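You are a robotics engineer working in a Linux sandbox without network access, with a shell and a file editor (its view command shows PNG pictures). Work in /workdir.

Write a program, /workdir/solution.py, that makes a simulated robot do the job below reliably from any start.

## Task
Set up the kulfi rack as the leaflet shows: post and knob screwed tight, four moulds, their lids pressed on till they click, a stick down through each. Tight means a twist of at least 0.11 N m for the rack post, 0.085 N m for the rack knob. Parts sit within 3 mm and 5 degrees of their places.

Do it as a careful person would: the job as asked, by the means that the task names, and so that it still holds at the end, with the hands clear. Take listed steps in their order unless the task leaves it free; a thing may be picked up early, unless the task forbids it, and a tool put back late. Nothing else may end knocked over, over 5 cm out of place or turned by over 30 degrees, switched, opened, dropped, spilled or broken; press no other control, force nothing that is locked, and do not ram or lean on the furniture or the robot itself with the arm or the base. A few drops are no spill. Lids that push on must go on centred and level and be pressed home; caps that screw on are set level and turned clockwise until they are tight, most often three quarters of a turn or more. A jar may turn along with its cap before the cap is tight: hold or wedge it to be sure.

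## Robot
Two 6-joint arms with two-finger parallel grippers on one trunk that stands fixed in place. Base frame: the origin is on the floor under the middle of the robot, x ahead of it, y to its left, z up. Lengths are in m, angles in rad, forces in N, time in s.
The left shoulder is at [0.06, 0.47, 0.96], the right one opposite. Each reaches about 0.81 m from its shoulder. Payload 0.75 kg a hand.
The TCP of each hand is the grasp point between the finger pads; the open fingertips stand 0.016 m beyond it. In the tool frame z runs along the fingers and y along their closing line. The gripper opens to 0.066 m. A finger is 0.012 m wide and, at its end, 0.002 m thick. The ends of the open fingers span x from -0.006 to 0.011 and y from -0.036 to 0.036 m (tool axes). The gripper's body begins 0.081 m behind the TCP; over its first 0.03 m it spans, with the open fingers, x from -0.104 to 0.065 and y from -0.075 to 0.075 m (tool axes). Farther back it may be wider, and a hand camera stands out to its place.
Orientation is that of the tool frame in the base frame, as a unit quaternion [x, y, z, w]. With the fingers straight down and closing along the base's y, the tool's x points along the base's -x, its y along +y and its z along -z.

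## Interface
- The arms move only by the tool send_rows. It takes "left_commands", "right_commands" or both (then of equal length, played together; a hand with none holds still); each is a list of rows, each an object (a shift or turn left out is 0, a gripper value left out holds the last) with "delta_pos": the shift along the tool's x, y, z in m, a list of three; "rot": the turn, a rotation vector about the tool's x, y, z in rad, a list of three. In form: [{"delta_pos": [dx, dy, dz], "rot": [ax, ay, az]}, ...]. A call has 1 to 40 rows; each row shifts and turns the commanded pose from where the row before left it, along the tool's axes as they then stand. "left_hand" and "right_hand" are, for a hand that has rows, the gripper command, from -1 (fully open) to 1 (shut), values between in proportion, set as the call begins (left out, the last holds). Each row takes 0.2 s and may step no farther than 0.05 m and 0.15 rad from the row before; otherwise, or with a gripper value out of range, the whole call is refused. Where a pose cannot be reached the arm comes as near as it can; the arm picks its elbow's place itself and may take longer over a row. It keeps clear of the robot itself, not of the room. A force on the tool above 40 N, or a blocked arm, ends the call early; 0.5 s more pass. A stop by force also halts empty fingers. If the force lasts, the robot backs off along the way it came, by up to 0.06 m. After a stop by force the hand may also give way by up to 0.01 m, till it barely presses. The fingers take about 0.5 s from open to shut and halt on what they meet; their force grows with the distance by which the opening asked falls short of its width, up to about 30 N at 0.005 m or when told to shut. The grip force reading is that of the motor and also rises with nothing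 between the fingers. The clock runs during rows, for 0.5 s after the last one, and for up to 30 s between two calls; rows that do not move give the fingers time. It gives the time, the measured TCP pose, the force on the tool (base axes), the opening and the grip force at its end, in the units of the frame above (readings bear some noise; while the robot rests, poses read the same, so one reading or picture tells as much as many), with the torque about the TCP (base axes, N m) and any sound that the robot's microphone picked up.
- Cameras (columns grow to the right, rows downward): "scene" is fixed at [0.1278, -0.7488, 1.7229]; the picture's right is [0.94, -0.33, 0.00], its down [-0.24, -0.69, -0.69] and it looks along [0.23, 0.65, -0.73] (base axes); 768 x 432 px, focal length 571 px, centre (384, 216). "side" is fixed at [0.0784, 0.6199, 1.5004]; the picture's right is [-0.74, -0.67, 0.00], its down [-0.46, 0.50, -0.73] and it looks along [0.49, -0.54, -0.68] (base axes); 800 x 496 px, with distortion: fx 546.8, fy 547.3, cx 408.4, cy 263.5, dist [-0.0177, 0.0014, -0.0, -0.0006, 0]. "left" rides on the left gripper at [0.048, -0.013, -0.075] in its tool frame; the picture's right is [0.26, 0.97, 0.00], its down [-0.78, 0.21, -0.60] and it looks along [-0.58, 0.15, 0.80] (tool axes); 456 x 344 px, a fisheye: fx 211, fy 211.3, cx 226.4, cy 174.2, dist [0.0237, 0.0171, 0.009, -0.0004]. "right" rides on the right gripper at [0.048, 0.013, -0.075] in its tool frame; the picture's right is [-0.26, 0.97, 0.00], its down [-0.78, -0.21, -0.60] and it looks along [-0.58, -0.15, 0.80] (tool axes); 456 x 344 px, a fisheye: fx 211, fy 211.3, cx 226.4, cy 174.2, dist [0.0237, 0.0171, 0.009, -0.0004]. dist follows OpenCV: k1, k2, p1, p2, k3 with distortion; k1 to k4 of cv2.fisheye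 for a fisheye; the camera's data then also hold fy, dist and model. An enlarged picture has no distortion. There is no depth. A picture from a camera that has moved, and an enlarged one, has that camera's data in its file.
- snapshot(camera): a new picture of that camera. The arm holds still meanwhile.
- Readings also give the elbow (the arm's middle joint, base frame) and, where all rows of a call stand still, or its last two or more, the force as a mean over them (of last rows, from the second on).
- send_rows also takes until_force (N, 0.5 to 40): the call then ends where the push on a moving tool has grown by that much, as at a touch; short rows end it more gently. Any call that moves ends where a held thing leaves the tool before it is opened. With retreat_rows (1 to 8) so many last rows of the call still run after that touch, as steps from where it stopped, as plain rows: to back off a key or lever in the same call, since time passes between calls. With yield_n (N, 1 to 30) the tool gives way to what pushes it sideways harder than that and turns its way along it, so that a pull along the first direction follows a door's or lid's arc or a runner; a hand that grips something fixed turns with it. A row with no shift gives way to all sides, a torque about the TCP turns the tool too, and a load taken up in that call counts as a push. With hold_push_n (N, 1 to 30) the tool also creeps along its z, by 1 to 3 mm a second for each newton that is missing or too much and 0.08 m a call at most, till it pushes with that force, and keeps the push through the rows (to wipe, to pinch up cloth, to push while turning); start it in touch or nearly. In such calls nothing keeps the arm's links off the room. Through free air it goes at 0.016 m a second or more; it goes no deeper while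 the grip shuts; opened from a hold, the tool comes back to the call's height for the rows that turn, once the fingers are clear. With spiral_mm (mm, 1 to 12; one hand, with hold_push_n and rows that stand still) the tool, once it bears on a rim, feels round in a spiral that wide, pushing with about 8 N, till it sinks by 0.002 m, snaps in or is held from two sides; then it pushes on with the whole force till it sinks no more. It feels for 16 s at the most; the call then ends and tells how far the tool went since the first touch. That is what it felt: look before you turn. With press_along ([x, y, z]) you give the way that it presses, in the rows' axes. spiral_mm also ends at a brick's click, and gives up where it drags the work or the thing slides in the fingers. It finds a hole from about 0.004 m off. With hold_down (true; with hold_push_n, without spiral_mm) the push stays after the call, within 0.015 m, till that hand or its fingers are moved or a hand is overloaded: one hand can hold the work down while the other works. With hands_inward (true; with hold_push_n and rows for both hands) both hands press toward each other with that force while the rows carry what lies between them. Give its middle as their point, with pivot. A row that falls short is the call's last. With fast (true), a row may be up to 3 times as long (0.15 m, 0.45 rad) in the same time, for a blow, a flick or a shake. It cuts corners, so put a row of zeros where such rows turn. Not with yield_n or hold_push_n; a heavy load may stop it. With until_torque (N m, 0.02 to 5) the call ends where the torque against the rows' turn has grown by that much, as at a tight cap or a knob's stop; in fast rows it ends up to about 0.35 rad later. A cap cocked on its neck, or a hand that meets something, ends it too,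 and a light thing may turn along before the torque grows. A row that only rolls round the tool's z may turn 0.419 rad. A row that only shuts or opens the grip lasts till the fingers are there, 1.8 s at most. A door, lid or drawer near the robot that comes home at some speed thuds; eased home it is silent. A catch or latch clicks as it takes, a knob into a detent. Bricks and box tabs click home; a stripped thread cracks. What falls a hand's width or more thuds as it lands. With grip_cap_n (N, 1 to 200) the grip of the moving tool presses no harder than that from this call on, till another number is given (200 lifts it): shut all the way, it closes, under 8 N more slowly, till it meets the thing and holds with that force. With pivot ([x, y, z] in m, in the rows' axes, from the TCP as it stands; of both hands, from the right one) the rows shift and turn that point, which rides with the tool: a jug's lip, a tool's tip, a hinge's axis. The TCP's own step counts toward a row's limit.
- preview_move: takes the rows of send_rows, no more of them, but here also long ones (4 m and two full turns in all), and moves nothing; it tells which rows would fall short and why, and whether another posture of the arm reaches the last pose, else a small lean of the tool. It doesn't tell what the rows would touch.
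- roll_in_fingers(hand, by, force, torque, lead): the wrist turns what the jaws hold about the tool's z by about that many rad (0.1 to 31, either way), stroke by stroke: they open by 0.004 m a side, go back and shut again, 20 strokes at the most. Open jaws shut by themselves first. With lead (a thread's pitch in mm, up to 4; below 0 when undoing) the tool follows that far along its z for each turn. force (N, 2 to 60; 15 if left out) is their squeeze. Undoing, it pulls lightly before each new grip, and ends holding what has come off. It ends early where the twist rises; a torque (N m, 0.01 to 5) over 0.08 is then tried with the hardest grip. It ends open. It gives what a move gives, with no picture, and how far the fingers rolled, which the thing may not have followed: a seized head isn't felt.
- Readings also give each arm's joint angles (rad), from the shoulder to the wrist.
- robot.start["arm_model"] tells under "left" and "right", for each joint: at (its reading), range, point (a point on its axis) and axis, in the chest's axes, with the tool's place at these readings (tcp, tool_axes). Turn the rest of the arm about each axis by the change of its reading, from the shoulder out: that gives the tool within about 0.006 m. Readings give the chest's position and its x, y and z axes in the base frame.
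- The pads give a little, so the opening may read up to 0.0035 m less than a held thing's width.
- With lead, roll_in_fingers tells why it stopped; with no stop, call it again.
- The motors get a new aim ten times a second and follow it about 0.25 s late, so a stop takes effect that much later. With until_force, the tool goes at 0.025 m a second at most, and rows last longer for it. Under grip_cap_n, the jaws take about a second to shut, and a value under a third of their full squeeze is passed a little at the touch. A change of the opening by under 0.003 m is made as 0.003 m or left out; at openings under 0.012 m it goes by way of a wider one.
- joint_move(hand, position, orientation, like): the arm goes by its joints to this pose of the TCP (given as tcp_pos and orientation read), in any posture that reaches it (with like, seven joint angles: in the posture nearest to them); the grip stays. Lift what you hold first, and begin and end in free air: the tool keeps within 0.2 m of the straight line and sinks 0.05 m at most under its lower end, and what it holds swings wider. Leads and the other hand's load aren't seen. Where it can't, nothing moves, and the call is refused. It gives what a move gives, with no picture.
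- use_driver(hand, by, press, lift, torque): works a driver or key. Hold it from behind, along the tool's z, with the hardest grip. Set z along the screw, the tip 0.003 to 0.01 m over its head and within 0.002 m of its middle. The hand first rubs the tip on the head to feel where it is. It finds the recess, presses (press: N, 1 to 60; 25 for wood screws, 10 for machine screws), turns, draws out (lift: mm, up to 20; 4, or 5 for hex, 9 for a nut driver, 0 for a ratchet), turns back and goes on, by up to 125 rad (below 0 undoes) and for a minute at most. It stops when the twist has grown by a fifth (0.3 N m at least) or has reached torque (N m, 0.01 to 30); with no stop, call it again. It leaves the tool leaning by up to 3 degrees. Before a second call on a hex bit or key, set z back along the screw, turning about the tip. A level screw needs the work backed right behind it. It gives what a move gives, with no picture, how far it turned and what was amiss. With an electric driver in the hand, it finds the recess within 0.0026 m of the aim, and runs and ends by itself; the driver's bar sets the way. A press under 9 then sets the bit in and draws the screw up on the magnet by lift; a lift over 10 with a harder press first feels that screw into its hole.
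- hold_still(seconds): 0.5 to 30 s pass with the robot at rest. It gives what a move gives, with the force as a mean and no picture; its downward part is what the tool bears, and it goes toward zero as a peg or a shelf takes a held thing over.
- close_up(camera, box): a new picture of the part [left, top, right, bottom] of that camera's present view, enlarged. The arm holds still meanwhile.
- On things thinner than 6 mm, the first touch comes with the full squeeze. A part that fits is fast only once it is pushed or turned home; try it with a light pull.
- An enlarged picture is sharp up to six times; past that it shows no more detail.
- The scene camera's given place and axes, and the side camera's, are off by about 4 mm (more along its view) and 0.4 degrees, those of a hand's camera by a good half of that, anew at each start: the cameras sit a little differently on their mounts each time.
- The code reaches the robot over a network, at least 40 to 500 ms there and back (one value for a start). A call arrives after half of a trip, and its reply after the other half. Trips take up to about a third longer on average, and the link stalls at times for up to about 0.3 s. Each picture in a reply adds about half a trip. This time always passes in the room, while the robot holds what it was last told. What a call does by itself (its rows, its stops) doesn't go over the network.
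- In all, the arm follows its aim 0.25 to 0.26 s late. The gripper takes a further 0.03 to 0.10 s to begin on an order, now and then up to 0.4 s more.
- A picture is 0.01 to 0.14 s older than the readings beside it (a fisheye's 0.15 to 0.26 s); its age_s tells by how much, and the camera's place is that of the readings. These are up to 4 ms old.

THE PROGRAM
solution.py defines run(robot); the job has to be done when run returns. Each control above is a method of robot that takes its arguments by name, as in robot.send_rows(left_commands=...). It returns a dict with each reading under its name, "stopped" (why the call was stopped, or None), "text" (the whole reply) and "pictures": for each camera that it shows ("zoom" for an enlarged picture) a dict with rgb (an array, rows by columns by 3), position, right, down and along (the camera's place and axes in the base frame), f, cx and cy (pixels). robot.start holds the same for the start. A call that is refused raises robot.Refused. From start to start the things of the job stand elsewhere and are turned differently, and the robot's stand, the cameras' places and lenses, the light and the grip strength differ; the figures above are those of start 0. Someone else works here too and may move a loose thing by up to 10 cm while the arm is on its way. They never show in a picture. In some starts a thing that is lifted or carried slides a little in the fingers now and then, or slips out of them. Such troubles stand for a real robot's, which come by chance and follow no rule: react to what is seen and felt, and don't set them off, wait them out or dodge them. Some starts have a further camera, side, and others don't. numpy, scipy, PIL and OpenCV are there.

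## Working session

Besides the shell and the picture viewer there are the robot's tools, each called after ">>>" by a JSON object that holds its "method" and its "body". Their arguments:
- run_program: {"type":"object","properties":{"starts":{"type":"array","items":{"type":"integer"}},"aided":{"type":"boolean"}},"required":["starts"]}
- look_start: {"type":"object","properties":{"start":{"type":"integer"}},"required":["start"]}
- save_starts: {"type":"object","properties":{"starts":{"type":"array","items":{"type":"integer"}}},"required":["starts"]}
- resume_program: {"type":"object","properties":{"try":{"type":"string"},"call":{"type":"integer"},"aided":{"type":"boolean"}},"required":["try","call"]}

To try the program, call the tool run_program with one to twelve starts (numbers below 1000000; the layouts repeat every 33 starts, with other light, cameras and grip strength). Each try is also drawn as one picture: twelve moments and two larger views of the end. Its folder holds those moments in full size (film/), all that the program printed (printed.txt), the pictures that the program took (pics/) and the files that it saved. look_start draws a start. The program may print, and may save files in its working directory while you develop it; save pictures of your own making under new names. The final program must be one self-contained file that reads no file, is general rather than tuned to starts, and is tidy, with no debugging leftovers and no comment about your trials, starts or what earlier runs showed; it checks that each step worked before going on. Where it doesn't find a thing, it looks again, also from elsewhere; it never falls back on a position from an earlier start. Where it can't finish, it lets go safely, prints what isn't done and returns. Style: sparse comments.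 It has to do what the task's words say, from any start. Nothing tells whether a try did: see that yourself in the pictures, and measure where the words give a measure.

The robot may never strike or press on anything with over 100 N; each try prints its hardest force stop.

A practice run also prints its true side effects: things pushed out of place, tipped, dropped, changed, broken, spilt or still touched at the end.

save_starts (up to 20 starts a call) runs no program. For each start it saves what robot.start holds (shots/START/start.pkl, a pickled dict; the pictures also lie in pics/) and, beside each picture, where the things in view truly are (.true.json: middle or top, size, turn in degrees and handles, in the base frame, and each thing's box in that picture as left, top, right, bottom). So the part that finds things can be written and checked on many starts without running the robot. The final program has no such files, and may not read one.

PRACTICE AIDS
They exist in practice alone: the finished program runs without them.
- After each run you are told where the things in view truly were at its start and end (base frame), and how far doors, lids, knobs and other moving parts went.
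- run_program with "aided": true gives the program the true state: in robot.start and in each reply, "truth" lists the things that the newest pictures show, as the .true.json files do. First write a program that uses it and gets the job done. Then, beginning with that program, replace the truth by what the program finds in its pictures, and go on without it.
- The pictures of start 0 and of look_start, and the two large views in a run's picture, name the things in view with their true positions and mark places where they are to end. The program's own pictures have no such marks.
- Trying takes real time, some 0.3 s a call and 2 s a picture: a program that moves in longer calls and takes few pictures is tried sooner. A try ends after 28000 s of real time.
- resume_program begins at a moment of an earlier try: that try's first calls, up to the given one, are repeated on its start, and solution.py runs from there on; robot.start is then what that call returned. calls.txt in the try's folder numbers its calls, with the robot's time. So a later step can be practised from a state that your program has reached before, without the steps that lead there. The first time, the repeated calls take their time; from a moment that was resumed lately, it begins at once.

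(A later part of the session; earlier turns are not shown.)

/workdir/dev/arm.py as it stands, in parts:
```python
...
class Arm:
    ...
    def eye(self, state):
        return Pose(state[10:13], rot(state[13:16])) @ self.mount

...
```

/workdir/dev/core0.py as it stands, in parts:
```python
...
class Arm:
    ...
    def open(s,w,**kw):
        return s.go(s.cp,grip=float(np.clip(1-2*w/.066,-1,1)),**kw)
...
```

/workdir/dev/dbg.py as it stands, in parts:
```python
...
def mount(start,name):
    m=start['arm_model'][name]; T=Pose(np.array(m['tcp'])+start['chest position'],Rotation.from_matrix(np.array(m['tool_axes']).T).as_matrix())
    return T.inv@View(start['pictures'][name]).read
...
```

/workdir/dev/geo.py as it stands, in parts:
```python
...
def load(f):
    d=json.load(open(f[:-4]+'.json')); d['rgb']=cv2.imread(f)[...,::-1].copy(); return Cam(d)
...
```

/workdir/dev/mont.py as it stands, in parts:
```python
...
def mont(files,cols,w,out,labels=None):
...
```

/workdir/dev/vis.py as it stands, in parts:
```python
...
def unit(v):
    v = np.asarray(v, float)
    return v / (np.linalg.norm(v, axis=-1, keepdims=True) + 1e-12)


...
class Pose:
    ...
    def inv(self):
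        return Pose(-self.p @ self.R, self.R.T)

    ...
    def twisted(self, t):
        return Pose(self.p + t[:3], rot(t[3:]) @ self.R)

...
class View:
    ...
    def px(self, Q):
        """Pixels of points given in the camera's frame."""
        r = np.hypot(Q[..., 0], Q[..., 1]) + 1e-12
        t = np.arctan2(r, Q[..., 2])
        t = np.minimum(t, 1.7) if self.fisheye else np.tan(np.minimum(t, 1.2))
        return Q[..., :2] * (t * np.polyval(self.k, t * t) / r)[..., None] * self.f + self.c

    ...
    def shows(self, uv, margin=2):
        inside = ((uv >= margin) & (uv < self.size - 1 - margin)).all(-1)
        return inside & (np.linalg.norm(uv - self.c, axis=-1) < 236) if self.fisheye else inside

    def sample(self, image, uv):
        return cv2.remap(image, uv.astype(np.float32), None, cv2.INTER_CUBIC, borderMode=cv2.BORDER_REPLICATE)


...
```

```bash
cd /workdir/dev; cat mdl.py arm.py devlog.py mk.sh e2.py dbg.py
```

```text
BOARD_TOP = .742
PLATE = .0965
HOLES = [(i * .038, j * .038) for i in (-1, 1) for j in (-1, 1)]
RACK = ([box(STEEL, (-.072, .072), (-.072, .072), (PLATE - .002, PLATE), holes=HOLES, bore=.0215),
         box(STEEL, (-.072, .072), (-.072, .072), (0, .006)), Cone(STEEL, PLATE, PLATE + .008, .0025)]
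        + [Cone(STEEL, .006, PLATE - .002, .003, at=(i * .066, j * .066)) for i in (-1, 1) for j in (-1, 1)])
POST = [Cone(STEEL, 0, .072, .007), Cone(STEEL, .072, .1, .011), Cone(STEEL, .1, .109, .0025)]
KNOB = [Cone(BLACK, 0, .013, .009), Cone(BLACK, .013, .027, .018)]
MOULD = [Cone(STEEL, -.084, 0, .008, .021), Cone(STEEL, 0, .002, .026), Cone(STEEL, .002, .013, .0225)]
LID = [Cone(PINK, 0, .014, .025), Cone(PINK, .014, .022, .007)]
STICK = [Cone(WOOD, 0, .135, .0025)]
BOARD = [box(GREEN, (-.18, .18), (-.43, .43), (-.012, 0))]
BLOCKS = [box(WOOD, (-.131, -.099), (.184, .216), (0, .03)), box(WOOD, (.095, .125), (-.3025, -.1625), (0, .04))]
TABLE = [box(WOOD, (-.2, .42), (-.85, .45), (-.04, -.012))]


def finger(side, opening):
    corners = [(-2, -1, 17), (11, -1, 17), (-2, 3, 17), (11, 3, 17), (22, 6, -36), (22, 18, -36), (28, 5, -50),
               (28, 26, -50), (28, 5, -80), (28, 26, -80), (-28, 5, -56), (-28, 26, -56), (-28, 5, -80), (-28, 26, -80)]
    return Hull(BLACK, [(x / 1000, side * (y / 1000 + opening / 2), z / 1000) for x, y, z in corners])
# ---------------------------------------------------------------- arms

UPPER_ARM, FOREARM, HAND = .3059, .3, .1997
WRIST_TO_TOOL = np.array([[0., 0, 1], [0, 1, 0], [-1, 0, 0]])
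WIDEST = .066


def pointing(heading, tilt, roll=0.):
    """Tool axes: fingers down, tipped forward toward the heading, rolled about themselves (degrees)."""
    heading, tilt, roll = np.radians([heading, tilt, roll])
    return rot(Z * heading) @ rot(-Y * tilt) @ np.diag([-1., 1, -1]) @ rot(Z * roll)


def turn_about(axis, a):
    c, s = np.cos(a), np.sin(a)
    return np.array([[1, 0, 0], [0, c, -s], [0, s, c]] if axis == 0 else
                    [[c, 0, s], [0, 1, 0], [-s, 0, c]] if axis == 1 else [[c, -s, 0], [s, c, 0], [0, 0, 1]])


class Arm:
    """One arm with its camera. Poses are true ones; the readings are corrected by a Kalman filter."""

    # joint offsets, sag of four joints, camera mount (shift, turn), and what is left over near the present pose
    SPREAD = np.r_[.02, .02, .02, .05, .04, .05, .002, .003, .01, .01, [.003] * 3, [.004] * 3, [.0008] * 3, [.002] * 3]

    def __init__(self, robot, name):
        self.robot, self.name = robot, name
        model, chest = robot.start['arm_model'][name], np.array(robot.start['chest position'])
        self.shoulder = chest + model['point'][1]
        tool = Pose(chest + model['tcp'], Rotation.from_matrix(np.array(model['tool_axes']).T).as_matrix())
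        self.mount = tool.inv @ View(robot.start['pictures'][name]).read
        self.state, self.cov = np.zeros(len(self.SPREAD)), np.diag(self.SPREAD ** 2)
        self.read = self.aim = self.sighted = tool
        self.opening, self.reply = robot.start[name + '_opening'], robot.start

    def joints(self, pose):
        """Joint angles for a pose (the arm taken as straight where it is out of reach), and the wrist's distance."""
        d = pose.p - HAND * pose.z - self.shoulder
        far, heading = np.linalg.norm(d), np.arctan2(d[1], d[0])
        bend = np.arccos(np.clip((far ** 2 - UPPER_ARM ** 2 - FOREARM ** 2) / (2 * UPPER_ARM * FOREARM), -1, 1))
        lean = np.arctan2(np.hypot(d[0], d[1]), d[2]) - np.arctan2(FOREARM * np.sin(bend), UPPER_ARM + FOREARM * np.cos(bend))
        M = (turn_about(2, heading) @ turn_about(1, lean + bend - np.pi / 2)).T @ pose.R @ WRIST_TO_TOOL.T
        return np.array([heading, lean, bend, np.arctan2(M[1, 0], -M[2, 0]), np.arccos(np.clip(M[0, 0], -1, 1)),
                         np.arctan2(M[0, 1], M[0, 2])]), far

    def chain(self, q):
        """The tool's pose, and a point on and the direction of each joint's axis."""
        R, p, points, axes = np.eye(3), self.shoulder, [], []
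        for a, axis, length in zip(q - [0, np.pi / 2, 0, 0, 0, 0], (2, 1, 1, 0, 1, 0), (0, UPPER_ARM, 0, FOREARM, 0, HAND)):
            points.append(p)
            axes.append(R[:, axis])
            R = R @ turn_about(axis, a)
            p = p + length * R[:, 0]
        return Pose(p, R @ WRIST_TO_TOOL), np.array(points), np.array(axes)

    def corrected(self, read, state):
        q = self.joints(read)[0]
        tool, points, axes = self.chain(q)
        weights = [(.8, (points[1] + points[2]) / 2), (.7, (points[2] + 2 * points[4]) / 3), (.75, tool @ [-.02, 0, -.1])]
        load = [sum(np.cross(c - points[j], -9.81 * m * Z) @ axes[j] for m, c in weights[min(j - 1, 2):]) for j in range(1, 5)]
        true = self.chain(q + state[:6] + np.r_[0, state[6:10] * load, 0])[0]
        return (true @ (tool.inv @ read)).twisted(state[16:])

    def eye(self, state):
        return Pose(state[10:13], rot(state[13:16])) @ self.mount

    @property
    def pose(self):
        return self.corrected(self.read, self.state)

    def as_read(self, pose):
        read = pose
        for _ in range(4):
            read = read.twisted(self.corrected(read, self.state).twist_to(pose))
        return read

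    def camera(self):
        """The camera's pose, and how it hangs on the filter's state."""
        at = [self.corrected(self.read, s) @ self.eye(s) for s in self.state + np.eye(len(self.state) + 1, len(self.state), -1) * 1e-5]
        return at[0], np.array([at[0].twist_to(other) for other in at[1:]]).T / 1e-5

    def learn(self, H, change, cov):
        """Takes over a picture's estimate: H @ state has changed by so much and now has this covariance."""
        before = H @ self.cov @ H.T
        gain = self.cov @ H.T @ np.linalg.inv(before)
        self.state = self.state + gain @ change
        self.cov = self.cov - gain @ (before - cov) @ gain.T

    def take(self, read):
        moved = self.read.twist_to(read)
        kept = np.r_[np.ones(16), np.full(6, np.exp(-np.linalg.norm(moved[:3]) / .15 - np.linalg.norm(moved[3:]) / .8))]
        self.state, self.read = self.state * kept, read
        self.cov = self.cov * np.outer(kept, kept) + np.diag((1 - kept ** 2) * self.SPREAD ** 2)

    def note(self, reply):
        self.reply, n = reply, self.name
        self.take(Pose(reply[n + '_tcp_pos'], Rotation.from_quat(reply[n + '_orientation']).as_matrix()))
        self.opening, self.squeeze, self.force = reply[n + '_opening'], reply[n + '_grasp_force'], np.array(reply[n + '_force'])
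        return reply

    def send(self, aims, step=.03, turn=.12, still=0, opening=None, **options):
        """Takes the commanded pose through the given ones."""
        rows, at = [], self.aim
        for aim in aims:
            t = at.twist_to(aim)
            n = int(max(np.linalg.norm(t[:3]) / step, np.linalg.norm(t[3:]) / turn)) + 1
            rows += [{'delta_pos': (t[:3] / n @ at.toward(aim, i / n).R).tolist(), 'rot': (t[3:] / n @ at.R).tolist()}
                     for i in range(n)]
            at = aim
        rows += [{}] * still
        if opening is not None:
            options[self.name + '_hand'] = float(np.clip(1 - 2 * opening / WIDEST, -1, 1))
        for i in range(0, len(rows), 40):
            reply = self.note(self.robot.send_rows(**{self.name + '_commands': rows[i:i + 40]}, **options))
            if reply['stopped']:
                break
        self.aim = at
        trace(self, 'send', len(rows), options)
        if reply['stopped'] or np.linalg.norm(at.p - self.read.p) > .04:
            self.aim = self.read
        return reply

    def move(self, *poses, **options):
        return self.send([self.as_read(pose) for pose in poses], **options)

    def settle(self, pose, within=.0005, angle=.006, tries=8):
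        goal = self.as_read(pose)
        for _ in range(tries):
            miss = self.read.twist_to(goal)
            if np.linalg.norm(miss[:3]) < within and np.linalg.norm(miss[3:]) < angle:
                return True
            self.send([self.aim.twisted(miss)], still=1)
        return False

    def grip(self, opening, **options):
        return self.send([], still=4, opening=opening, **options)

    def picture(self, box=None):
        reply = self.robot.close_up(camera=self.name, box=box) if box else self.robot.snapshot(camera=self.name)
        pic = reply['pictures']['zoom' if box else self.name]
        view = View(pic)
        self.take(view.read @ self.mount.inv)
        record(self, pic, box, reply)
        return view
import pickle
LOG=open('log.txt','w'); REC=[]
def fmt(x):
    if isinstance(x,Pose): return f'<{np.round(x.p,4).tolist()} z{np.round(x.z,3).tolist()}>'
    if isinstance(x,np.ndarray): return str(np.round(x,4).tolist())
    if isinstance(x,float): return f'{x:.4f}'
    return str(x)
def log(*a): print(*[fmt(x) for x in a],file=LOG,flush=True)
def trace(A,what,*a):
    r=A.reply; e=A.aim.twist_to(A.read)
    extra=[l for l in r['text'].split('\n') if not l.startswith(('left_','right_','chest','time_s','left joints','right joints'))]
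    log(r['time_s'],A.name[0],what,*a,A.pose.p,'lag',(e[:3]*1000).round(1),np.degrees(e[3:]).round(1),'F',A.force,'T',r[A.name+'_wrist_torque'],'op',A.opening,round(A.squeeze),extra or '')
def record(A,pic,box,reply,cam=None):
    REC.append(dict(pic=pic,cam=cam or A.name,zoom=box,arm=A.name,op=A.opening,hand=(A.pose.p,A.pose.R),eye=(A.camera()[0].p,A.camera()[0].R),truth=reply.get('truth')))
    log('pic',len(REC)-1,cam or A.name,box)
def watch(A,cam,P,size):
    c=A.robot.start['pictures'][cam]; d=np.asarray(P)-c['position']; z=d@c['along']
    u=c['cx']+c['f']*(d@c['right'])/z; v=c['cy']+c['f']*(d@c['down'])/z; h=c['f']*size/z; H,W=c['rgb'].shape[:2]
    box=[int(max(0,u-h)),int(max(0,v-h)),int(min(W,u+h)),int(min(H,v+h))]
    r=A.robot.close_up(camera=cam,box=box); record(A,r['pictures']['zoom'],box,r,cam)
def run(robot):
    try: main(robot,Arm(robot,'left'),Arm(robot,'right'))
    finally: pickle.dump(dict(rec=REC,start=robot.start),open('rec.pkl','wb'))
def trueworld(T):
    B=[t for t in T if t['name']=='green parts board'][0]['centre']; B=Pose([B[0],B[1],.742])
    W=[Body('board',BOARD,B),Body('table',TABLE,B,False),Body('blocks',BLOCKS,B)]
    for t in T:
        c=np.array(t['centre']); n=t['name']
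        if n=='kulfi rack': W.append(Body('rack',RACK,Pose([c[0],c[1],.742],rot(Z*np.radians(t['yaw']+90)))))
        if n=='rack post': W.append(Body('post',POST,Pose(c-.0545*Z)))
        if n=='rack knob': W.append(Body('knob',KNOB,Pose(c-.015*Z)))
        if n=='bamboo stick': W.append(Body('stick',STICK,Pose(c-.0675*Z)))
        if n=='kulfi mould': W.append(Body('mould',MOULD,Pose(c+[.0355,0,0],swing(Z,X)) if t['tilt']>45 else Pose(c+.0355*Z)))
        if n=='mould lid':
            R=rot(Y*np.radians(t['tilt'])); W.append(Body('lid',LID,Pose(c-.011*R[:,2],R)))
    return W
def named(W,n): return [b for b in W if b.name==n]
def sight(A,W,free={},riders=(),views=None):
    views=views or [A.picture()]; pose,H=A.camera(); cam=Body('cam',[],pose)
    hand=Body('hand',[finger(-1,A.opening),finger(1,A.opening)],A.pose)
    f=Fit(views,cam,W+[hand],{cam:np.linalg.cholesky(H@A.cov@H.T),**free},[b for b in W if b.traced and b not in riders],[hand,*riders])
    t=pose.twist_to(cam.pose); A.learn(H,t,f.covariance(cam)); REC[-1]['eye']=(cam.pose.p,cam.pose.R)
    log('sight',(t[:3]*1000).round(1),np.degrees(t[3:]).round(2),len(f.weight),f.weight.mean(),*[(b.name,fmt(b.pose),f.seen(b)[0],round(f.seen(b)[1],2)) for b in free])
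    return f
def zoom(A,P,size):
    v=View(A.robot.start['pictures'][A.name]); Q=A.camera()[0].inv@P; u=v.px(Q); h=v.f[0]*size/np.linalg.norm(Q)
    return A.picture([int(max(0,u[0]-h)),int(max(0,u[1]-h)),int(min(456,u[0]+h)),int(min(344,u[1]+h))])
cd /workdir; cat dev/vis.py dev/mdl.py dev/arm.py dev/devlog.py dev/$1.py > solution.py
def main(robot,L,R):
    W=trueworld(robot.start['truth']); B=W[0].pose
    def view(A,P,head,tilt,back,up,sizes):
        h=np.radians(head); p=np.asarray(P)-back*np.array([np.cos(h),np.sin(h),0])+up*Z
        T=Pose(p,pointing(head,tilt)); log('q',*A.joints(T))
        A.move(Pose([*A.pose.p[:2],max(A.pose.p[2],.95)],A.pose.R),Pose([*p[:2],max(p[2],.95)],T.R),T,still=2); sight(A,W)
        for Q,s in sizes: zoom(A,np.asarray(Q),s)
    post=named(W,'post')[0].pose; knob=named(W,'knob')[0].pose; M=named(W,'mould'); rack=named(W,'rack')[0].pose; lids=named(W,'lid')
    R.move(Pose([.3,-.4,1.0],pointing(0,0)),still=2); sight(R,W); R.picture([120,60,350,220])
    L.move(Pose([.33,.2,1.0],pointing(0,0)),still=2); sight(L,W); L.picture([120,60,350,220])
    view(L,post.p,-90,20,.14,.09,[(post@[0,0,.085],.03),(post@[0,0,.05],.07)])
    view(L,knob.p,-60,25,.13,.035,[(knob@[0,0,.015],.03)])
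    view(L,M[3].pose@[0,0,-.035],-90,20,.1,.07,[(M[3].pose@[0,0,-.035],.06),(M[3].pose.p,.035)])
    view(L,M[2].pose@[0,0,-.035],0,0,.0,.09,[(M[2].pose@[0,0,-.035],.06),(M[2].pose.p,.035)])
    view(L,rack.p,-70,25,.15,.13,[(rack@[0,0,.06],.11),(rack@[0,0,.1],.025)])
    L.move(Pose([.3,.25,1.0],pointing(-60,20)))
    view(R,rack.p,70,20,.16,.12,[(rack@[0,0,.06],.11),(rack@[0,0,.1],.025)])
    view(R,lids[0].pose.p,60,25,.13,.035,[(lids[0].pose@[0,0,.01],.035)])
    view(R,lids[0].pose.p,60,0,.04,.07,[(lids[0].pose@[0,0,.01],.035)])
    view(R,B@[.11,-.2325,0],0,15,.1,.12,[(B@[.11,-.2325,.07],.09),(B@[.11,-.215,.04],.03)])
    R.move(Pose([.35,-.17,1.02],pointing(90,25))); L.move(Pose([.35,.1,1.0],pointing(-90,0)),still=2); sight(L,W); sight(R,W); zoom(R,L.pose@[0,0,-.07],.15)
    L.move(Pose([.35,.1,1.0],pointing(0,0)),still=2); sight(L,W); zoom(R,L.pose@[0,0,-.07],.15); L.grip(.005); zoom(R,L.pose@[0,0,-.07],.15); zoom(R,L.pose.p,.04)
    L.move(Pose([.35,.1,1.0],pointing(-90,0)),still=2); sight(L,W); zoom(R,L.pose@[0,0,-.07],.15); zoom(R,L.pose.p,.04)
import sys,pickle,json,glob; sys.path.insert(0,'/workdir/dev')
exec(open('/workdir/dev/vis.py').read()); exec(open('/workdir/dev/mdl.py').read())
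from mont import mont
np.set_printoptions(suppress=True,linewidth=200)
def things(start):
    th={}
    for f in glob.glob(f'/workdir/shots/{start%33}/pics/*.true.json'):
        for t in json.load(open(f))['things']: th[(t['name'],tuple(t['centre']))]=t
    return list(th.values())
def world(start):
    T=things(start); B=[t for t in T if t['name']=='green parts board'][0]['centre']; B=Pose([B[0],B[1],.742])
    W=[Body('board',BOARD,B),Body('table',TABLE,B,False),Body('blocks',BLOCKS,B)]
    for t in T:
        c=np.array(t['centre']); n=t['name']
        if n=='kulfi rack': W.append(Body('rack',RACK,Pose([c[0],c[1],.742])))
        if n=='rack post': W.append(Body('post',POST,Pose([c[0],c[1],.742])))
        if n=='rack knob': W.append(Body('knob',KNOB,Pose([c[0],c[1],.742])))
        if n=='bamboo stick': W.append(Body('stick',STICK,Pose([c[0],c[1],.742])))
        if n=='kulfi mould': W.append(Body('mould',MOULD,Pose(c+[.0355,0,0],swing(Z,X))))
        if n=='mould lid':
            R=rot(Y*np.radians(t['tilt'])); W.append(Body('lid',LID,Pose(c-.011*R[:,2],R)))
    return W
def mount(start,name):
    m=start['arm_model'][name]; T=Pose(np.array(m['tcp'])+start['chest position'],Rotation.from_matrix(np.array(m['tool_axes']).T).as_matrix())
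    return T.inv@View(start['pictures'][name]).read
def draw(fit,k=2,vi=0):
    v=fit.views[vi]; o=fit.outlines[vi]; n0=sum(len(x.P) for x in fit.outlines[:vi])
    im=cv2.resize(np.clip(v.rgb,0,255).astype(np.uint8)[...,::-1],None,fx=k,fy=k,interpolation=cv2.INTER_CUBIC)
    for u,w in zip((o.uv+.5)*k-.5,fit.weight[n0:]): cv2.circle(im,(int(u[0]*16),int(u[1]*16)),14,(255,0,0) if w>.5 else (0,0,255),-1,cv2.LINE_AA,4)
    return im
```

View /workdir/start0/pics/000_side.png

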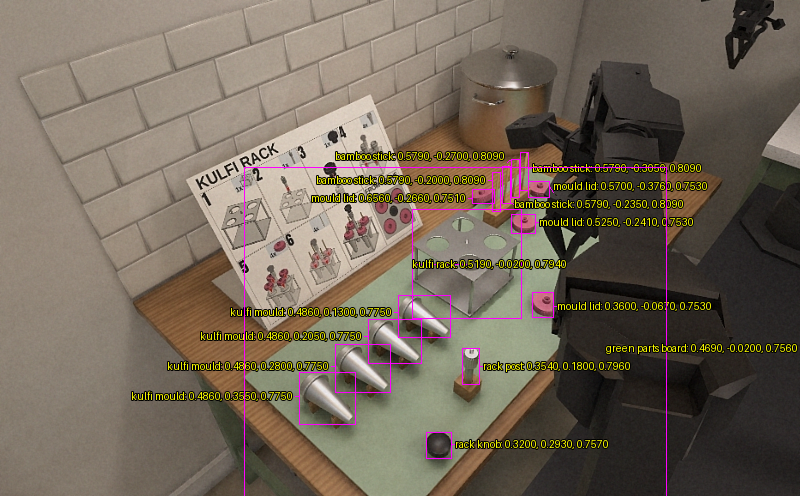

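View /workdir/start0/pics/000_scene.png

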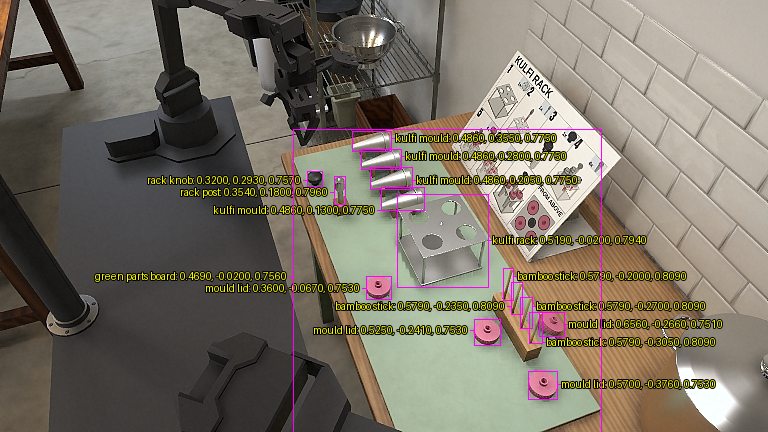

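```bash
cd /workdir; cat shots/0/pics/000_side.true.json | head -c 5000; ls runs/007_start25 runs/007_start25/pics | head -80; cat dev/mont.py
```

```text
{"time_s": 0.0, "things": [{"name": "kulfi mould", "centre": [0.486, 0.13, 0.775], "size": [0.052, 0.052, 0.097], "yaw": -90.0, "tilt": 90, "foot_top_z": [0.749, 0.801], "box": [398, 295, 450, 337]}, {"name": "bamboo stick", "centre": [0.579, -0.2, 0.809], "size": [0.005, 0.005, 0.135], "yaw": -90.0, "tilt": 0, "foot_top_z": [0.742, 0.877], "box": [492, 172, 500, 211]}, {"name": "kulfi mould", "centre": [0.486, 0.205, 0.775], "size": [0.052, 0.052, 0.097], "yaw": -90.0, "tilt": 90, "foot_top_z": [0.749, 0.801], "box": [368, 319, 421, 363]}, {"name": "bamboo stick", "centre": [0.579, -0.235, 0.809], "size": [0.005, 0.005, 0.135], "yaw": -90.0, "tilt": 0, "foot_top_z": [0.742, 0.877], "box": [502, 166, 510, 203]}, {"name": "kulfi mould", "centre": [0.486, 0.28, 0.775], "size": [0.052, 0.052, 0.097], "yaw": -90.0, "tilt": 90, "foot_top_z": [0.749, 0.801], "box": [335, 344, 390, 392]}, {"name": "bamboo stick", "centre": [0.579, -0.27, 0.809], "size": [0.005, 0.005, 0.135], "yaw": -90.0, "tilt": 0, "foot_top_z": [0.742, 0.877], "box": [511, 159, 519, 197]}, {"name": "kulfi mould", "centre": [0.486, 0.355, 0.775], "size": [0.052, 0.052, 0.097], "yaw": -90.0, "tilt": 90, "foot_top_z": [0.749, 0.801], "box": [299, 372, 355, 424]}, {"name": "bamboo stick", "centre": [0.579, -0.305, 0.809], "size": [0.005, 0.005, 0.135], "yaw": -90.0, "tilt": 0, "foot_top_z": [0.742, 0.877], "box": [520, 152, 528, 190]}, {"name": "rack post", "centre": [0.354, 0.18, 0.796], "size": [0.022, 0.022, 0.109], "yaw": -90.0, "tilt": 0, "foot_top_z": [0.742, 0.851], "box": [462, 348, 479, 384]}, {"name": "rack knob", "centre": [0.32, 0.293, 0.757], "size":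 [0.036, 0.036, 0.03], "yaw": 126.0, "tilt": 0, "foot_top_z": [0.742, 0.772], "box": [426, 432, 451, 458]}, {"name": "mould lid", "centre": [0.36, -0.067, 0.753], "size": [0.05, 0.05, 0.022], "yaw": -95.0, "tilt": 0, "foot_top_z": [0.742, 0.764], "box": [532, 292, 553, 317]}, {"name": "mould lid", "centre": [0.525, -0.241, 0.753], "size": [0.05, 0.05, 0.022], "yaw": 152.0, "tilt": 0, "foot_top_z": [0.742, 0.764], "box": [511, 214, 535, 233]}, {"name": "mould lid", "centre": [0.57, -0.376, 0.753], "size": [0.05, 0.05, 0.022], "yaw": -75.0, "tilt": 0, "foot_top_z": [0.742, 0.764], "box": [528, 181, 549, 197]}, {"name": "mould lid", "centre": [0.656, -0.266, 0.751], "size": [0.05, 0.05, 0.022], "yaw": -172.0, "tilt": 26, "foot_top_z": [0.729, 0.773], "box": [472, 189, 494, 203]}, {"name": "kulfi rack", "centre": [0.519, -0.02, 0.794], "size": [0.144, 0.144, 0.105], "yaw": -90.0, "tilt": 0, "foot_top_z": [0.742, 0.847], "box": [412, 209, 521, 318]}, {"name": "green parts board", "centre": [0.469, -0.02, 0.756], "size": [0.86, 0.36, 0.052], "yaw": -90.0, "tilt": 0, "foot_top_z": [0.73, 0.782], "box": [244, 167, 666, 528]}]}runs/007_start25:
calls.txt
film
film.png
log.txt
pics
printed.txt
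rec.pkl
solution.py

runs/007_start25/pics:
000_left.json
000_left.png
000_right.json
000_right.png
000_scene.json
000_scene.png
000_side.json
000_side.png
002_right.json
002_right.png
003_zoom.json
003_zoom.png
006_left.json
006_left.png
007_zoom.json
007_zoom.png
010_left.json
010_left.png
011_zoom.json
011_zoom.png
012_zoom.json
012_zoom.png
015_left.json
015_left.png
016_zoom.json
016_zoom.png
019_left.json
019_left.png
020_zoom.json
020_zoom.png
021_zoom.json
021_zoom.png
024_left.json
024_left.png
025_zoom.json
025_zoom.png
026_zoom.json
026_zoom.png
029_left.json
029_left.png
030_zoom.json
030_zoom.png
031_zoom.json
031_zoom.png
035_right.json
035_right.png
036_zoom.json
036_zoom.png
037_zoom.json
037_zoom.png
040_right.json
040_right.png
041_zoom.json
041_zoom.png
044_right.json
044_right.png
045_zoom.json
045_zoom.png
048_right.json
048_right.png
049_zoom.json
049_zoom.png
050_zoom.json
050_zoom.png
054_left.json
054_left.png
055_right.json
055_right.png
056_zoom.json
import sys, cv2, numpy as np
def mont(files,cols,w,out,labels=None):
    ims=[]
    for i,f in enumerate(files):
        im=cv2.imread(f) if isinstance(f,str) else f
        h=int(round(im.shape[0]*w/im.shape[1])); im=cv2.resize(im,(w,h),interpolation=cv2.INTER_AREA if w<im.shape[1] else cv2.INTER_CUBIC)
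        if labels: cv2.putText(im,str(labels[i]),(4,16),0,0.5,(0,255,255),1,cv2.LINE_AA)
        ims.append(im)
    H=max(i.shape[0] for i in ims)
    ims=[cv2.copyMakeBorder(i,0,H-i.shape[0],0,0,0) for i in ims]
    while len(ims)%cols: ims.append(np.zeros_like(ims[0]))
    cv2.imwrite(out,np.vstack([np.hstack(ims[i:i+cols]) for i in range(0,len(ims),cols)]))
if __name__=='__main__':
    fs=sys.argv[4:]
    mont(fs,int(sys.argv[2]),int(sys.argv[3]),sys.argv[1],[f.split('/')[-1][:-4] if f.startswith('runs') else f.split('/')[1] for f in fs])
```

```bash
cd /workdir/dev; cat > f1.py <<'E'
from dbg import *
ims=[];lab=[]
for s in (0,5,12):
    D=pickle.load(open(f'/workdir/runs/006_start{s}/rec.pkl','rb'))
    R=D['rec'] if isinstance(D,dict) else D
    for i in range(16,24):
        r=R[i]; print(s,i,{k:v for k,v in r.items() if k in('cam','zoom','op','name','box')},r['pic']['rgb'].shape, list(r.keys()))
        if s==5: ims.append(r['pic']['rgb'][...,::-1].copy()); lab.append(i)
mont(ims,4,456,'/tmp/a.png',lab)
E
python3 f1.py | head -9
```

```text
0 16 {'cam': 'left', 'zoom': None, 'op': 0.066} (344, 456, 3) ['pic', 'cam', 'zoom', 'arm', 'p', 'R', 'q', 'op', 'F', 'T', 'cp', 'cR', 'truth']
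0 17 {'cam': 'left', 'zoom': [100, 40, 380, 320], 'op': 0.066} (456, 456, 3) ['pic', 'cam', 'zoom', 'arm', 'p', 'R', 'q', 'op', 'F', 'T', 'cp', 'cR', 'truth']
0 18 {'cam': 'left', 'zoom': None, 'op': 0.045} (344, 456, 3) ['pic', 'cam', 'zoom', 'arm', 'p', 'R', 'q', 'op', 'F', 'T', 'cp', 'cR', 'truth']
0 19 {'cam': 'left', 'zoom': [100, 40, 380, 320], 'op': 0.045} (456, 456, 3) ['pic', 'cam', 'zoom', 'arm', 'p', 'R', 'q', 'op', 'F', 'T', 'cp', 'cR', 'truth']
0 20 {'cam': 'left', 'zoom': None, 'op': 0.02} (344, 456, 3) ['pic', 'cam', 'zoom', 'arm', 'p', 'R', 'q', 'op', 'F', 'T', 'cp', 'cR', 'truth']
0 21 {'cam': 'left', 'zoom': [100, 40, 380, 320], 'op': 0.02} (456, 456, 3) ['pic', 'cam', 'zoom', 'arm', 'p', 'R', 'q', 'op', 'F', 'T', 'cp', 'cR', 'truth']
0 22 {'cam': 'left', 'zoom': None, 'op': 0.0} (344, 456, 3) ['pic', 'cam', 'zoom', 'arm', 'p', 'R', 'q', 'op', 'F', 'T', 'cp', 'cR', 'truth']
0 23 {'cam': 'left', 'zoom': [100, 40, 380, 320], 'op': 0.0} (456, 456, 3) ['pic', 'cam', 'zoom', 'arm', 'p', 'R', 'q', 'op', 'F', 'T', 'cp', 'cR', 'truth']
5 16 {'cam': 'left', 'zoom': None, 'op': 0.0661} (344, 456, 3) ['pic', 'cam', 'zoom', 'arm', 'p', 'R', 'q', 'op', 'F', 'T', 'cp', 'cR', 'truth']
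```

View /tmp/a.png

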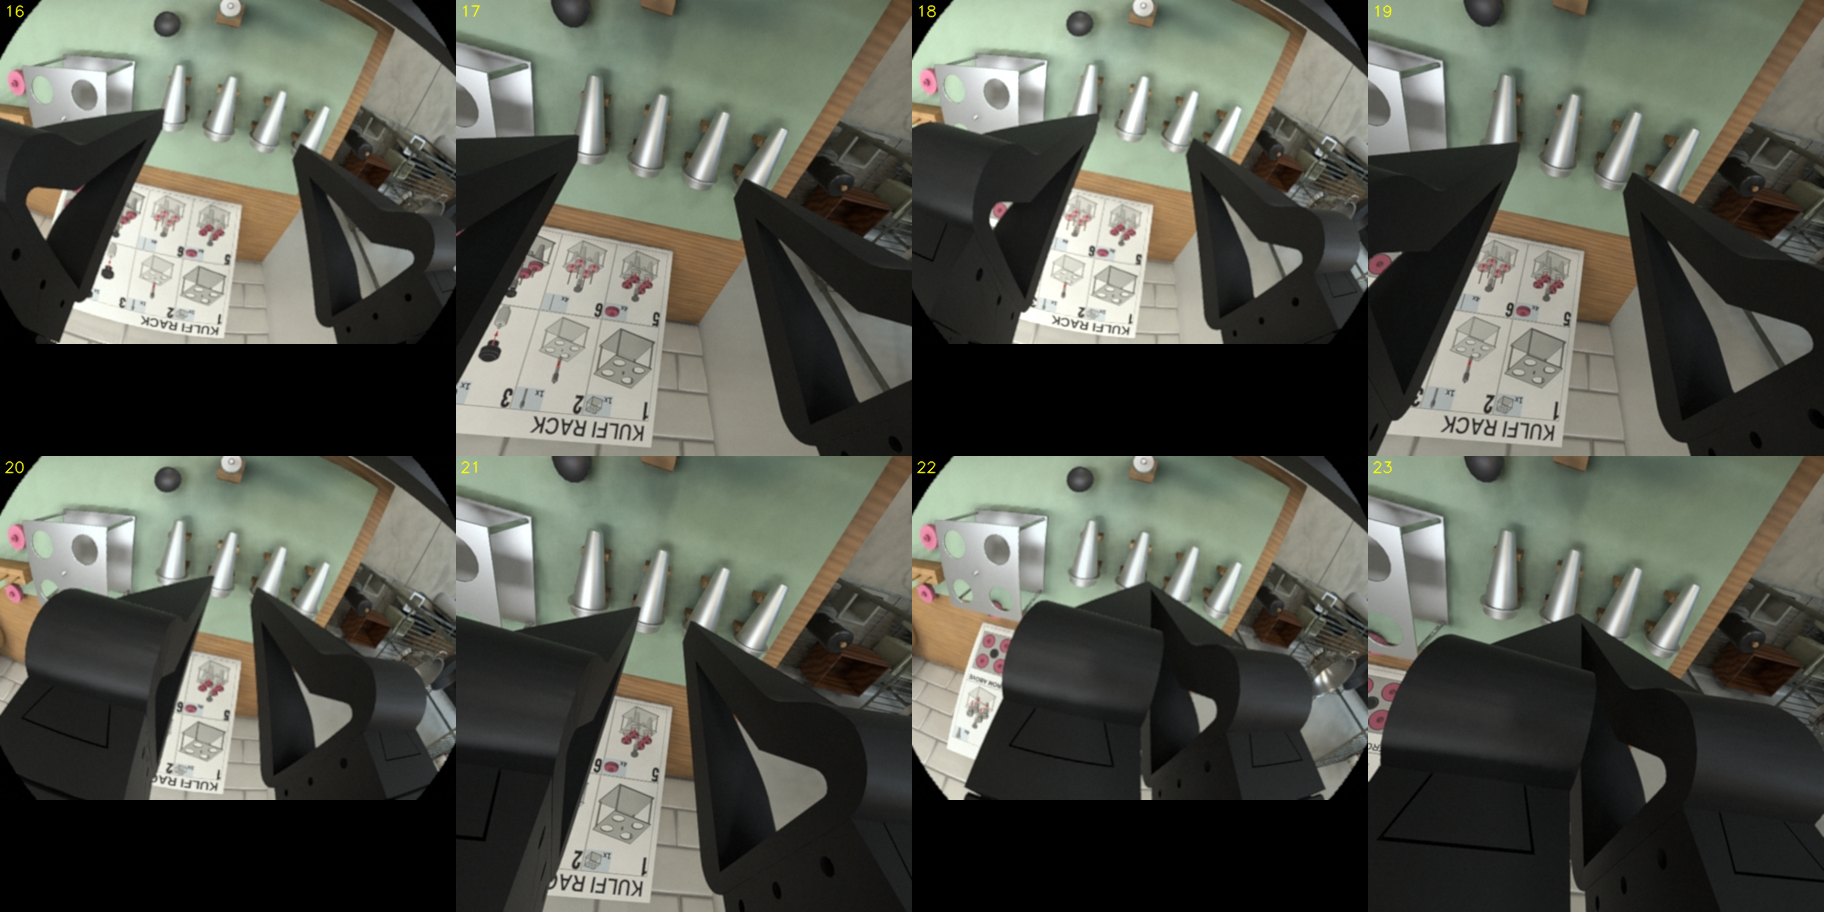

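```bash
cd /workdir/dev; cat bundle.py t9.py; python3 - <<'E'
import pickle
s=pickle.load(open('/workdir/shots/3/start.pkl','rb'))
print(s.keys()); print({k:(v if k!='rgb' else v.shape) for k,v in s['pictures']['left'].items()}); print(s['arm_model']['left'])
E
```

```text
exec(open('/workdir/dev/dbg.py').read())
def bundle(make,theta,sig,jobs,rounds=4,out=None):
    """jobs: callables(pieces)->(Fit, [bodies using the shape], piecesfn)"""
    names=list(theta); th=np.array([theta[k] for k in names],float); sg=np.array([sig.get(k,sig['*']) for k in names]); th0=th.copy()
    for it in range(rounds):
        H=np.diag(1/sg**2); g=(th0-th)/sg**2; fits=[]
        for job in jobs:
            f,bs=job(lambda t=th,**k:make(dict(zip(names,t)),**k)); fits.append(f)
            Js=[]
            for o in f.outlines:
                eye=f.camera.pose.p; J=np.zeros((len(o.P),len(th)))
                def pts(t):
                    L=[]
                    for i in f.traced:
                        b=f.bodies[i]; pcs=make(dict(zip(names,t)),**bs[b]) if b in bs else b.pieces
                        L.append(b.pose@joined([p.edges(b.pose.inv@eye) for p in pcs])[0])
                    return np.vstack(L)
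                P0=pts(th)
                if len(P0)<=o.keep.max() or np.abs(P0[o.keep]-o.P).max()>.002: print('skip'); Js.append(J); continue
                for k in range(len(th)):
                    t=th.copy(); t[k]+=1e-5; P1=pts(t)
                    if P1.shape==P0.shape: J[:,k]=((P1-P0)[o.keep]*o.gain).sum(1)/1e-5
                Js.append(J)
            Js=np.vstack(Js); w=f.weight/1.**2; Jp=f.J
            A=(Jp.T*w)@Jp+np.eye(Jp.shape[1]); Bm=(Jp.T*w)@Js; K=np.linalg.solve(A,Bm)
            H+=(Js.T*w)@Js-Bm.T@K; g+=(Js.T*w)@f.miss-K.T@((Jp.T*w)@f.miss-f.x)
        th=th+np.linalg.solve(H,g)
    print({k:f'{v:.2f}±{s:.2f}' for k,v,s in zip(names,th,np.sqrt(np.diag(np.linalg.inv(H))))},[round(f.weight.mean(),2) for f in fits])
    return fits
exec(open('/workdir/dev/bundle.py').read())
D=pickle.load(open('runs/007_start25/rec.pkl','rb'))['rec']
m=lambda st,*a,**k:Cone(st,*[x/1000 for x in a],**k)
def job(i,name,idx=0,shift=(0,0,0)):
    def j(mk):
        r=D[i]; W=world(25); b=[w for w in W if w.name==name][idx]; b.pieces=mk(); b.pose=b.pose.shifted(shift); cam=Body('cam',[],Pose(*r['eye']))
        hand=Body('hand',[finger(-1,r['op']),finger(1,r['op'])],Pose(*r['hand']))
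        return Fit([View(r['pic'])],cam,W+[hand],{b:np.diag([.0015]*3+[.004]*3)},[b]),{b:{}}
    return j
S=(-.002,-.001,0); ims=[]
F=bundle(lambda t:[m(STEEL,0,t['a'],t['rs']),m(STEEL,t['a'],t['b'],t['rc'],t['rh']),m(STEEL,t['b'],t['c'],t['rh']),m(STEEL,t['c'],t['d'],t['rh'],t['rc']),m(STEEL,t['d'],109,t['rt'])],
  dict(a=70,b=72,c=98,d=100,rs=7,rc=9.5,rh=11,rt=2.5),{'*':2,'rh':.1},[job(5,'post'),job(6,'post')]); ims.append(draw(F[0],1))
F=bundle(lambda t:[m(BLACK,0,t['a'],t['rs']),m(BLACK,t['a'],t['b'],t['r']),m(BLACK,t['b'],t['c'],t['r'],t['rd']),m(BLACK,t['c'],30,t['rd'],3)],dict(a=13,b=25,c=28.5,rs=9,r=18,rd=11),{'*':2,'r':.1},[job(8,'knob',0,S),job(22,'knob',0,S)]); ims.append(draw(F[0],1))
W=world(25); lid=[k for k,b in enumerate([w for w in W if w.name=='lid']) if abs(b.pose.p[0]-.329)<.01][0]; ys=[w.pose.p[1] for w in W if w.name=='mould']; o=np.argsort(ys)
F=bundle(lambda t:[m(PINK,0,t['a'],t['r']),m(PINK,t['a'],t['b'],t['r2']),m(PINK,t['b'],t['c'],t['rb'])],dict(a=10,b=14,c=22,r=25,r2=24.3,rb=7),{'*':2,'r':.1},[job(22,'lid',lid,S),job(24,'lid',lid,S)]); ims+=[draw(F[0],1),draw(F[1],1)]
F=bundle(lambda t:[m(STEEL,t['z']-97,0,t['r0'],t['r1']),m(STEEL,0,t['f'],t['rf']),m(STEEL,t['f'],t['z'],t['rn'])],dict(z=13,f=2,r0=8,r1=21,rf=26,rn=22.5),{'*':2,'rf':.1},[job(10,'mould',o[3],S),job(11,'mould',o[3],S),job(13,'mould',o[2],S),job(14,'mould',o[2],S)]); ims+=[draw(F[0],1),draw(F[2],1)]
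def rack(t):
    h,P=t['h']/1000,t['P']/1000; return ([box(STEEL,(-h,h),(-h,h),(P-t['t']/1000,P),holes=[(i*t['o']/1000,j*t['o']/1000) for i in(-1,1) for j in(-1,1)],bore=t['r']/1000),box(STEEL,(-.072,.072),(-.072,.072),(0,t['b']/1000)),m(STEEL,t['P'],t['s'],t['rs'])]+[m(STEEL,t['b'],t['P']-t['t'],t['rl'],at=(i*t['l']/1000,j*t['l']/1000)) for i in(-1,1) for j in(-1,1)])
F=bundle(rack,dict(h=72,P=96.5,t=2,o=38,r=21.5,b=6,s=105,rs=2.5,rl=3,l=66),{'*':1.5},[job(i,'rack',0,S) for i in(15,16,17,18,19,20)]); ims+=[draw(F[1],1),draw(F[4],1)]
mont(ims,4,456,'out/m1.png')
dict_keys(['stopped', 'text', 'time_s', 'left_tcp_pos', 'left_orientation', 'left_force', 'left_wrist_torque', 'left_opening', 'left_grasp_force', 'left_joint angles', 'left_elbow', 'right_tcp_pos', 'right_orientation', 'right_force', 'right_wrist_torque', 'right_opening', 'right_grasp_force', 'right_joint angles', 'right_elbow', 'chest position', 'chest axes', 'pictures', 'arm_model'])
{'position': array([0.3192, 0.1901, 1.0961]), 'right': array([-0.2557,  0.9667,  0.0062]), 'down': array([0.7796, 0.2024, 0.5927]), 'along': array([ 0.5718,  0.1564, -0.8054]), 'f': 211.0, 'cx': 226.4, 'cy': 174.2, 'fy': 211.3, 'dist': array([ 0.0237,  0.0171,  0.009 , -0.0004]), 'model': 'fisheye', 'age_s': 0.24, 'rgb': (344, 456, 3)}
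{'at': [0.71803, 0.16965, 0.0, 1.48248, 0.00157, 1.49941, 0.71646], 'range': [[-3.05433, 3.05433], [-1.81514, 1.22173], [0.0, 0.0], [0.03491, 3.10669], [-3.05433, 3.05433], [-1.8326, 2.19911], [-3.05433, 3.05433]], 'point': [[0.06, 0.47, -0.048], [0.06, 0.47, 0.0], [0.06, 0.47, 0.0], [0.1424, 0.398, 0.2856], [0.2925, 0.2669, 0.2694], [0.3675, 0.2013, 0.2612], [0.3666, 0.2019, 0.1565]], 'axis': [[0.0, 0.0, -1.0], [0.658, 0.753, 0.0], [0.0, 0.0, 0.0], [0.658, 0.753, 0.0], [-0.7506, 0.6558, 0.0813], [0.6579, 0.7531, -0.0016], [0.0086, -0.0054, 0.9999]], 'slides': [False, False, False, False, False, False, False], 'tcp': [0.3659, 0.2024, 0.0615], 'tool_axes': [[-1.0, 0.0007, 0.0078], [0.0008, 1.0, 0.0054], [-0.0078, 0.0054, -1.0]]}
```

```bash
cd /workdir/dev; mkdir -p out; cat > f2.py <<'E'
from dbg import *
from scipy.optimize import least_squares
from scipy.ndimage import map_coordinates
# cameras: list of (mount, [(view, opening)])
cams=[]
for s in (0,5,12):
    D=pickle.load(open(f'/workdir/runs/006_start{s}/rec.pkl','rb'))
    R=D['rec'] if isinstance(D,dict) else D
    st=pickle.load(open(f'/workdir/shots/{s}/start.pkl','rb'))
    for name,i0 in (('left',16),('right',40)):
        cams.append((mount(st,name),[(View(R[i]['pic']),R[i]['op']) for i in (i0,i0+1,i0+2,i0+3,i0+4,i0+5)],name))
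for s in range(33):
    if s in (0,5,12): continue
    st=pickle.load(open(f'/workdir/shots/{s}/start.pkl','rb'))
    for name in ('left','right'): cams.append((mount(st,name),[(View(st['pictures'][name]),st[name+'_opening'])],name))
# params (mm): tip x0,x1,z,yin,yout ; back(z=-30) x0,yin ; back (z=-20) x1,yout
th0=np.array([-1,10,16,0,2,-19,4,17,12.])
def lines(th,side,op):
    x0,x1,z,yi,yo,bx0,byi,bx1,byo=th
    A=np.array([[[x0,yi,z],[bx0,byi,-30]],[[x1,yo,z],[bx1,byo,-20]],[[x0,yi,z],[x1,yi,z]]])/1000
    A[...,1]=side*(A[...,1]+op/2); return A
T=[np.linspace(.08,1,20),np.linspace(.1,.85,16),np.linspace(.25,.75,4)]
def proj(th,M,v,op):
    out=[];tn=[]
    for side in(-1,1):
        for k,(a,b) in enumerate(lines(th,side,op)):
            P=a+(b-a)*T[k][:,None]; u=v.px(M.inv@P); d=unit(v.px(M.inv@(P+1e-5*(b-a)))-u); n=d[:,::-1]*[1,-1]
            c=v.px(M.inv@np.array([0,side*(op/2+.006),-.012])); n*=np.sign(((u-c)*n).sum(1))[:,None]
            out.append(u);tn.append(n)
    return np.vstack(out),np.vstack(tn)
def measure(v,u,n,reach):
    s=np.arange(-reach,reach+.01,.25); g=u[:,None]+s[:,None]*n[:,None]
    I=v.sample(v.rgb,g).mean(2); d=np.gradient(I,axis=1)
    dark=np.maximum.accumulate(np.roll(I,6,1)[:,6:],axis=1)<65; d[:,:6]=0; d[:,6:]*=dark; d[:,-7:]=0
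    j=d.argmax(1); r=np.arange(len(u)); j=np.clip(j,1,len(s)-8)
    a,b,c=d[r,j-1],d[r,j],d[r,j+1]; off=s[j]+.25*.5*(c-a)/(2*b-a-c+1e-6)
    ok=(I[r,j+6]-I[r,np.maximum(j-6,0)]>45)&v.shows(u,8)&(a>0)&(c>0)
    return u+off[:,None]*n,ok
SG=np.r_[[.0025]*3,[.004]*3]
x=np.zeros((len(cams),6)); th=th0.copy()
def Mof(i,xi): return cams[i][0].twisted(xi*SG)
for it,reach in enumerate((16,9,5,4,4)):
    H=np.diag([1/3**2]*9); g=H@(th0-th); blocks=[]; allr=[]
    for i,(M,pics,name) in enumerate(cams):
        meas=[]
        for v,op in pics:
            u,n=proj(th,Mof(i,x[i]),v,op); m,ok=measure(v,u,n,reach*(1 if v.fisheye else 1.3))
            if op<.03: ok&=np.tile(np.r_[T[0]<.5,T[1]<.4,T[2]<0],2)
            meas.append((m,n,ok))
        def res(th,xi): return np.concatenate([(((proj(th,Mof(i,xi),v,op)[0]-m)*n).sum(1))[ok] for (v,op),(m,n,ok) in zip(pics,meas)])
        sc=[3,1.5,.6,.4,.3][it]
        f=least_squares(lambda xi:np.r_[res(th,xi)/sc,xi*.7],x[i],loss='cauchy'); x[i]=f.x
        r=res(th,x[i]); w=1/(1+(r/sc)**2)/sc**2/2
        Jt=np.array([(res(th+e*1e-3,x[i])-r)/1e-3 for e in np.eye(9)]).T; Jx=np.array([(res(th,x[i]+e*1e-3)-r)/1e-3 for e in np.eye(6)]).T
        A=(Jx.T*w)@Jx+np.eye(6); B=(Jx.T*w)@Jt; K=np.linalg.solve(A,B)
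        H+=(Jt.T*w)@Jt-B.T@K; gx=-(Jx.T*w)@r-x[i]; g+=-(Jt.T*w)@r-K.T@gx; blocks.append((A,gx,K)); allr.append(r)
    d=np.linalg.solve(H,g); th+=d
    for i,(A,gx,K) in enumerate(blocks): x[i]+=np.linalg.solve(A,gx)-K@d
    print(th.round(2),np.median(np.abs(np.concatenate(allr))).round(2),len(np.concatenate(allr)))
print(np.sqrt(np.diag(np.linalg.inv(H))).round(2))
for nm in('left','right'):
    xs=np.array([xi for xi,c in zip(x,cams) if c[2]==nm])*SG*1000; print(nm,xs.mean(0).round(2),xs.std(0).round(2))
print((x[:6]*SG*1000).round(1))
ims=[]
for i,k in ((2,1),(2,3),(3,1),(3,5)):
    v,op=cams[i][1][k]; im=cv2.resize(np.clip(v.rgb*1.5,0,255).astype(np.uint8)[...,::-1],None,fx=2,fy=2)
    for u in proj(th,Mof(i,x[i]),v,op)[0]: cv2.circle(im,(int(u[0]*2+.5),int(u[1]*2+.5)),1,(0,0,255),-1)
    ims.append(im)
mont(ims,2,800,'/tmp/a.png')
E
python3 f2.py
```

```text
[ -1.14   8.28  15.8   -0.02   2.84 -17.54   4.46  16.19  15.64] 0.5 5700
[ -1.28   8.42  15.95   0.03   2.26 -17.68   4.52  15.9   17.21] 0.19 5893
[ -1.32   8.45  16.01   0.05   2.11 -17.66   4.5   15.79  17.63] 0.17 5871
[ -1.33   8.44  16.02   0.05   2.12 -17.67   4.51  15.8   17.64] 0.17 5872
[ -1.35   8.43  16.03   0.06   2.11 -17.67   4.51  15.81  17.57] 0.17 5867
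[0.31 0.31 0.32 0.03 0.16 0.33 0.06 0.32 0.3 ]
left [ 0.16 -0.05 -0.78 -0.81  0.    0.44] [1.75 1.42 2.27 1.9  1.41 2.67]
right [-0.12  0.17  0.85 -0.06  0.01  0.68] [1.97 1.55 2.59 1.94 1.93 1.9 ]
[[-0.7  1.6 -0.6 -3.1 -2.1 -1.3]
 [ 1.  -0.5 -0.8 -0.5  5.2  2.1]
 [-4.2 -1.6  1.5  3.9  1.4 -3.8]
 [ 0.6  2.4 -1.  -0.1  1.4  1.5]
 [-0.6 -1.3 -3.4  0.7 -0.2  7.2]
 [-2.2  1.   5.8 -5.5 -0.1 -0.5]]
```

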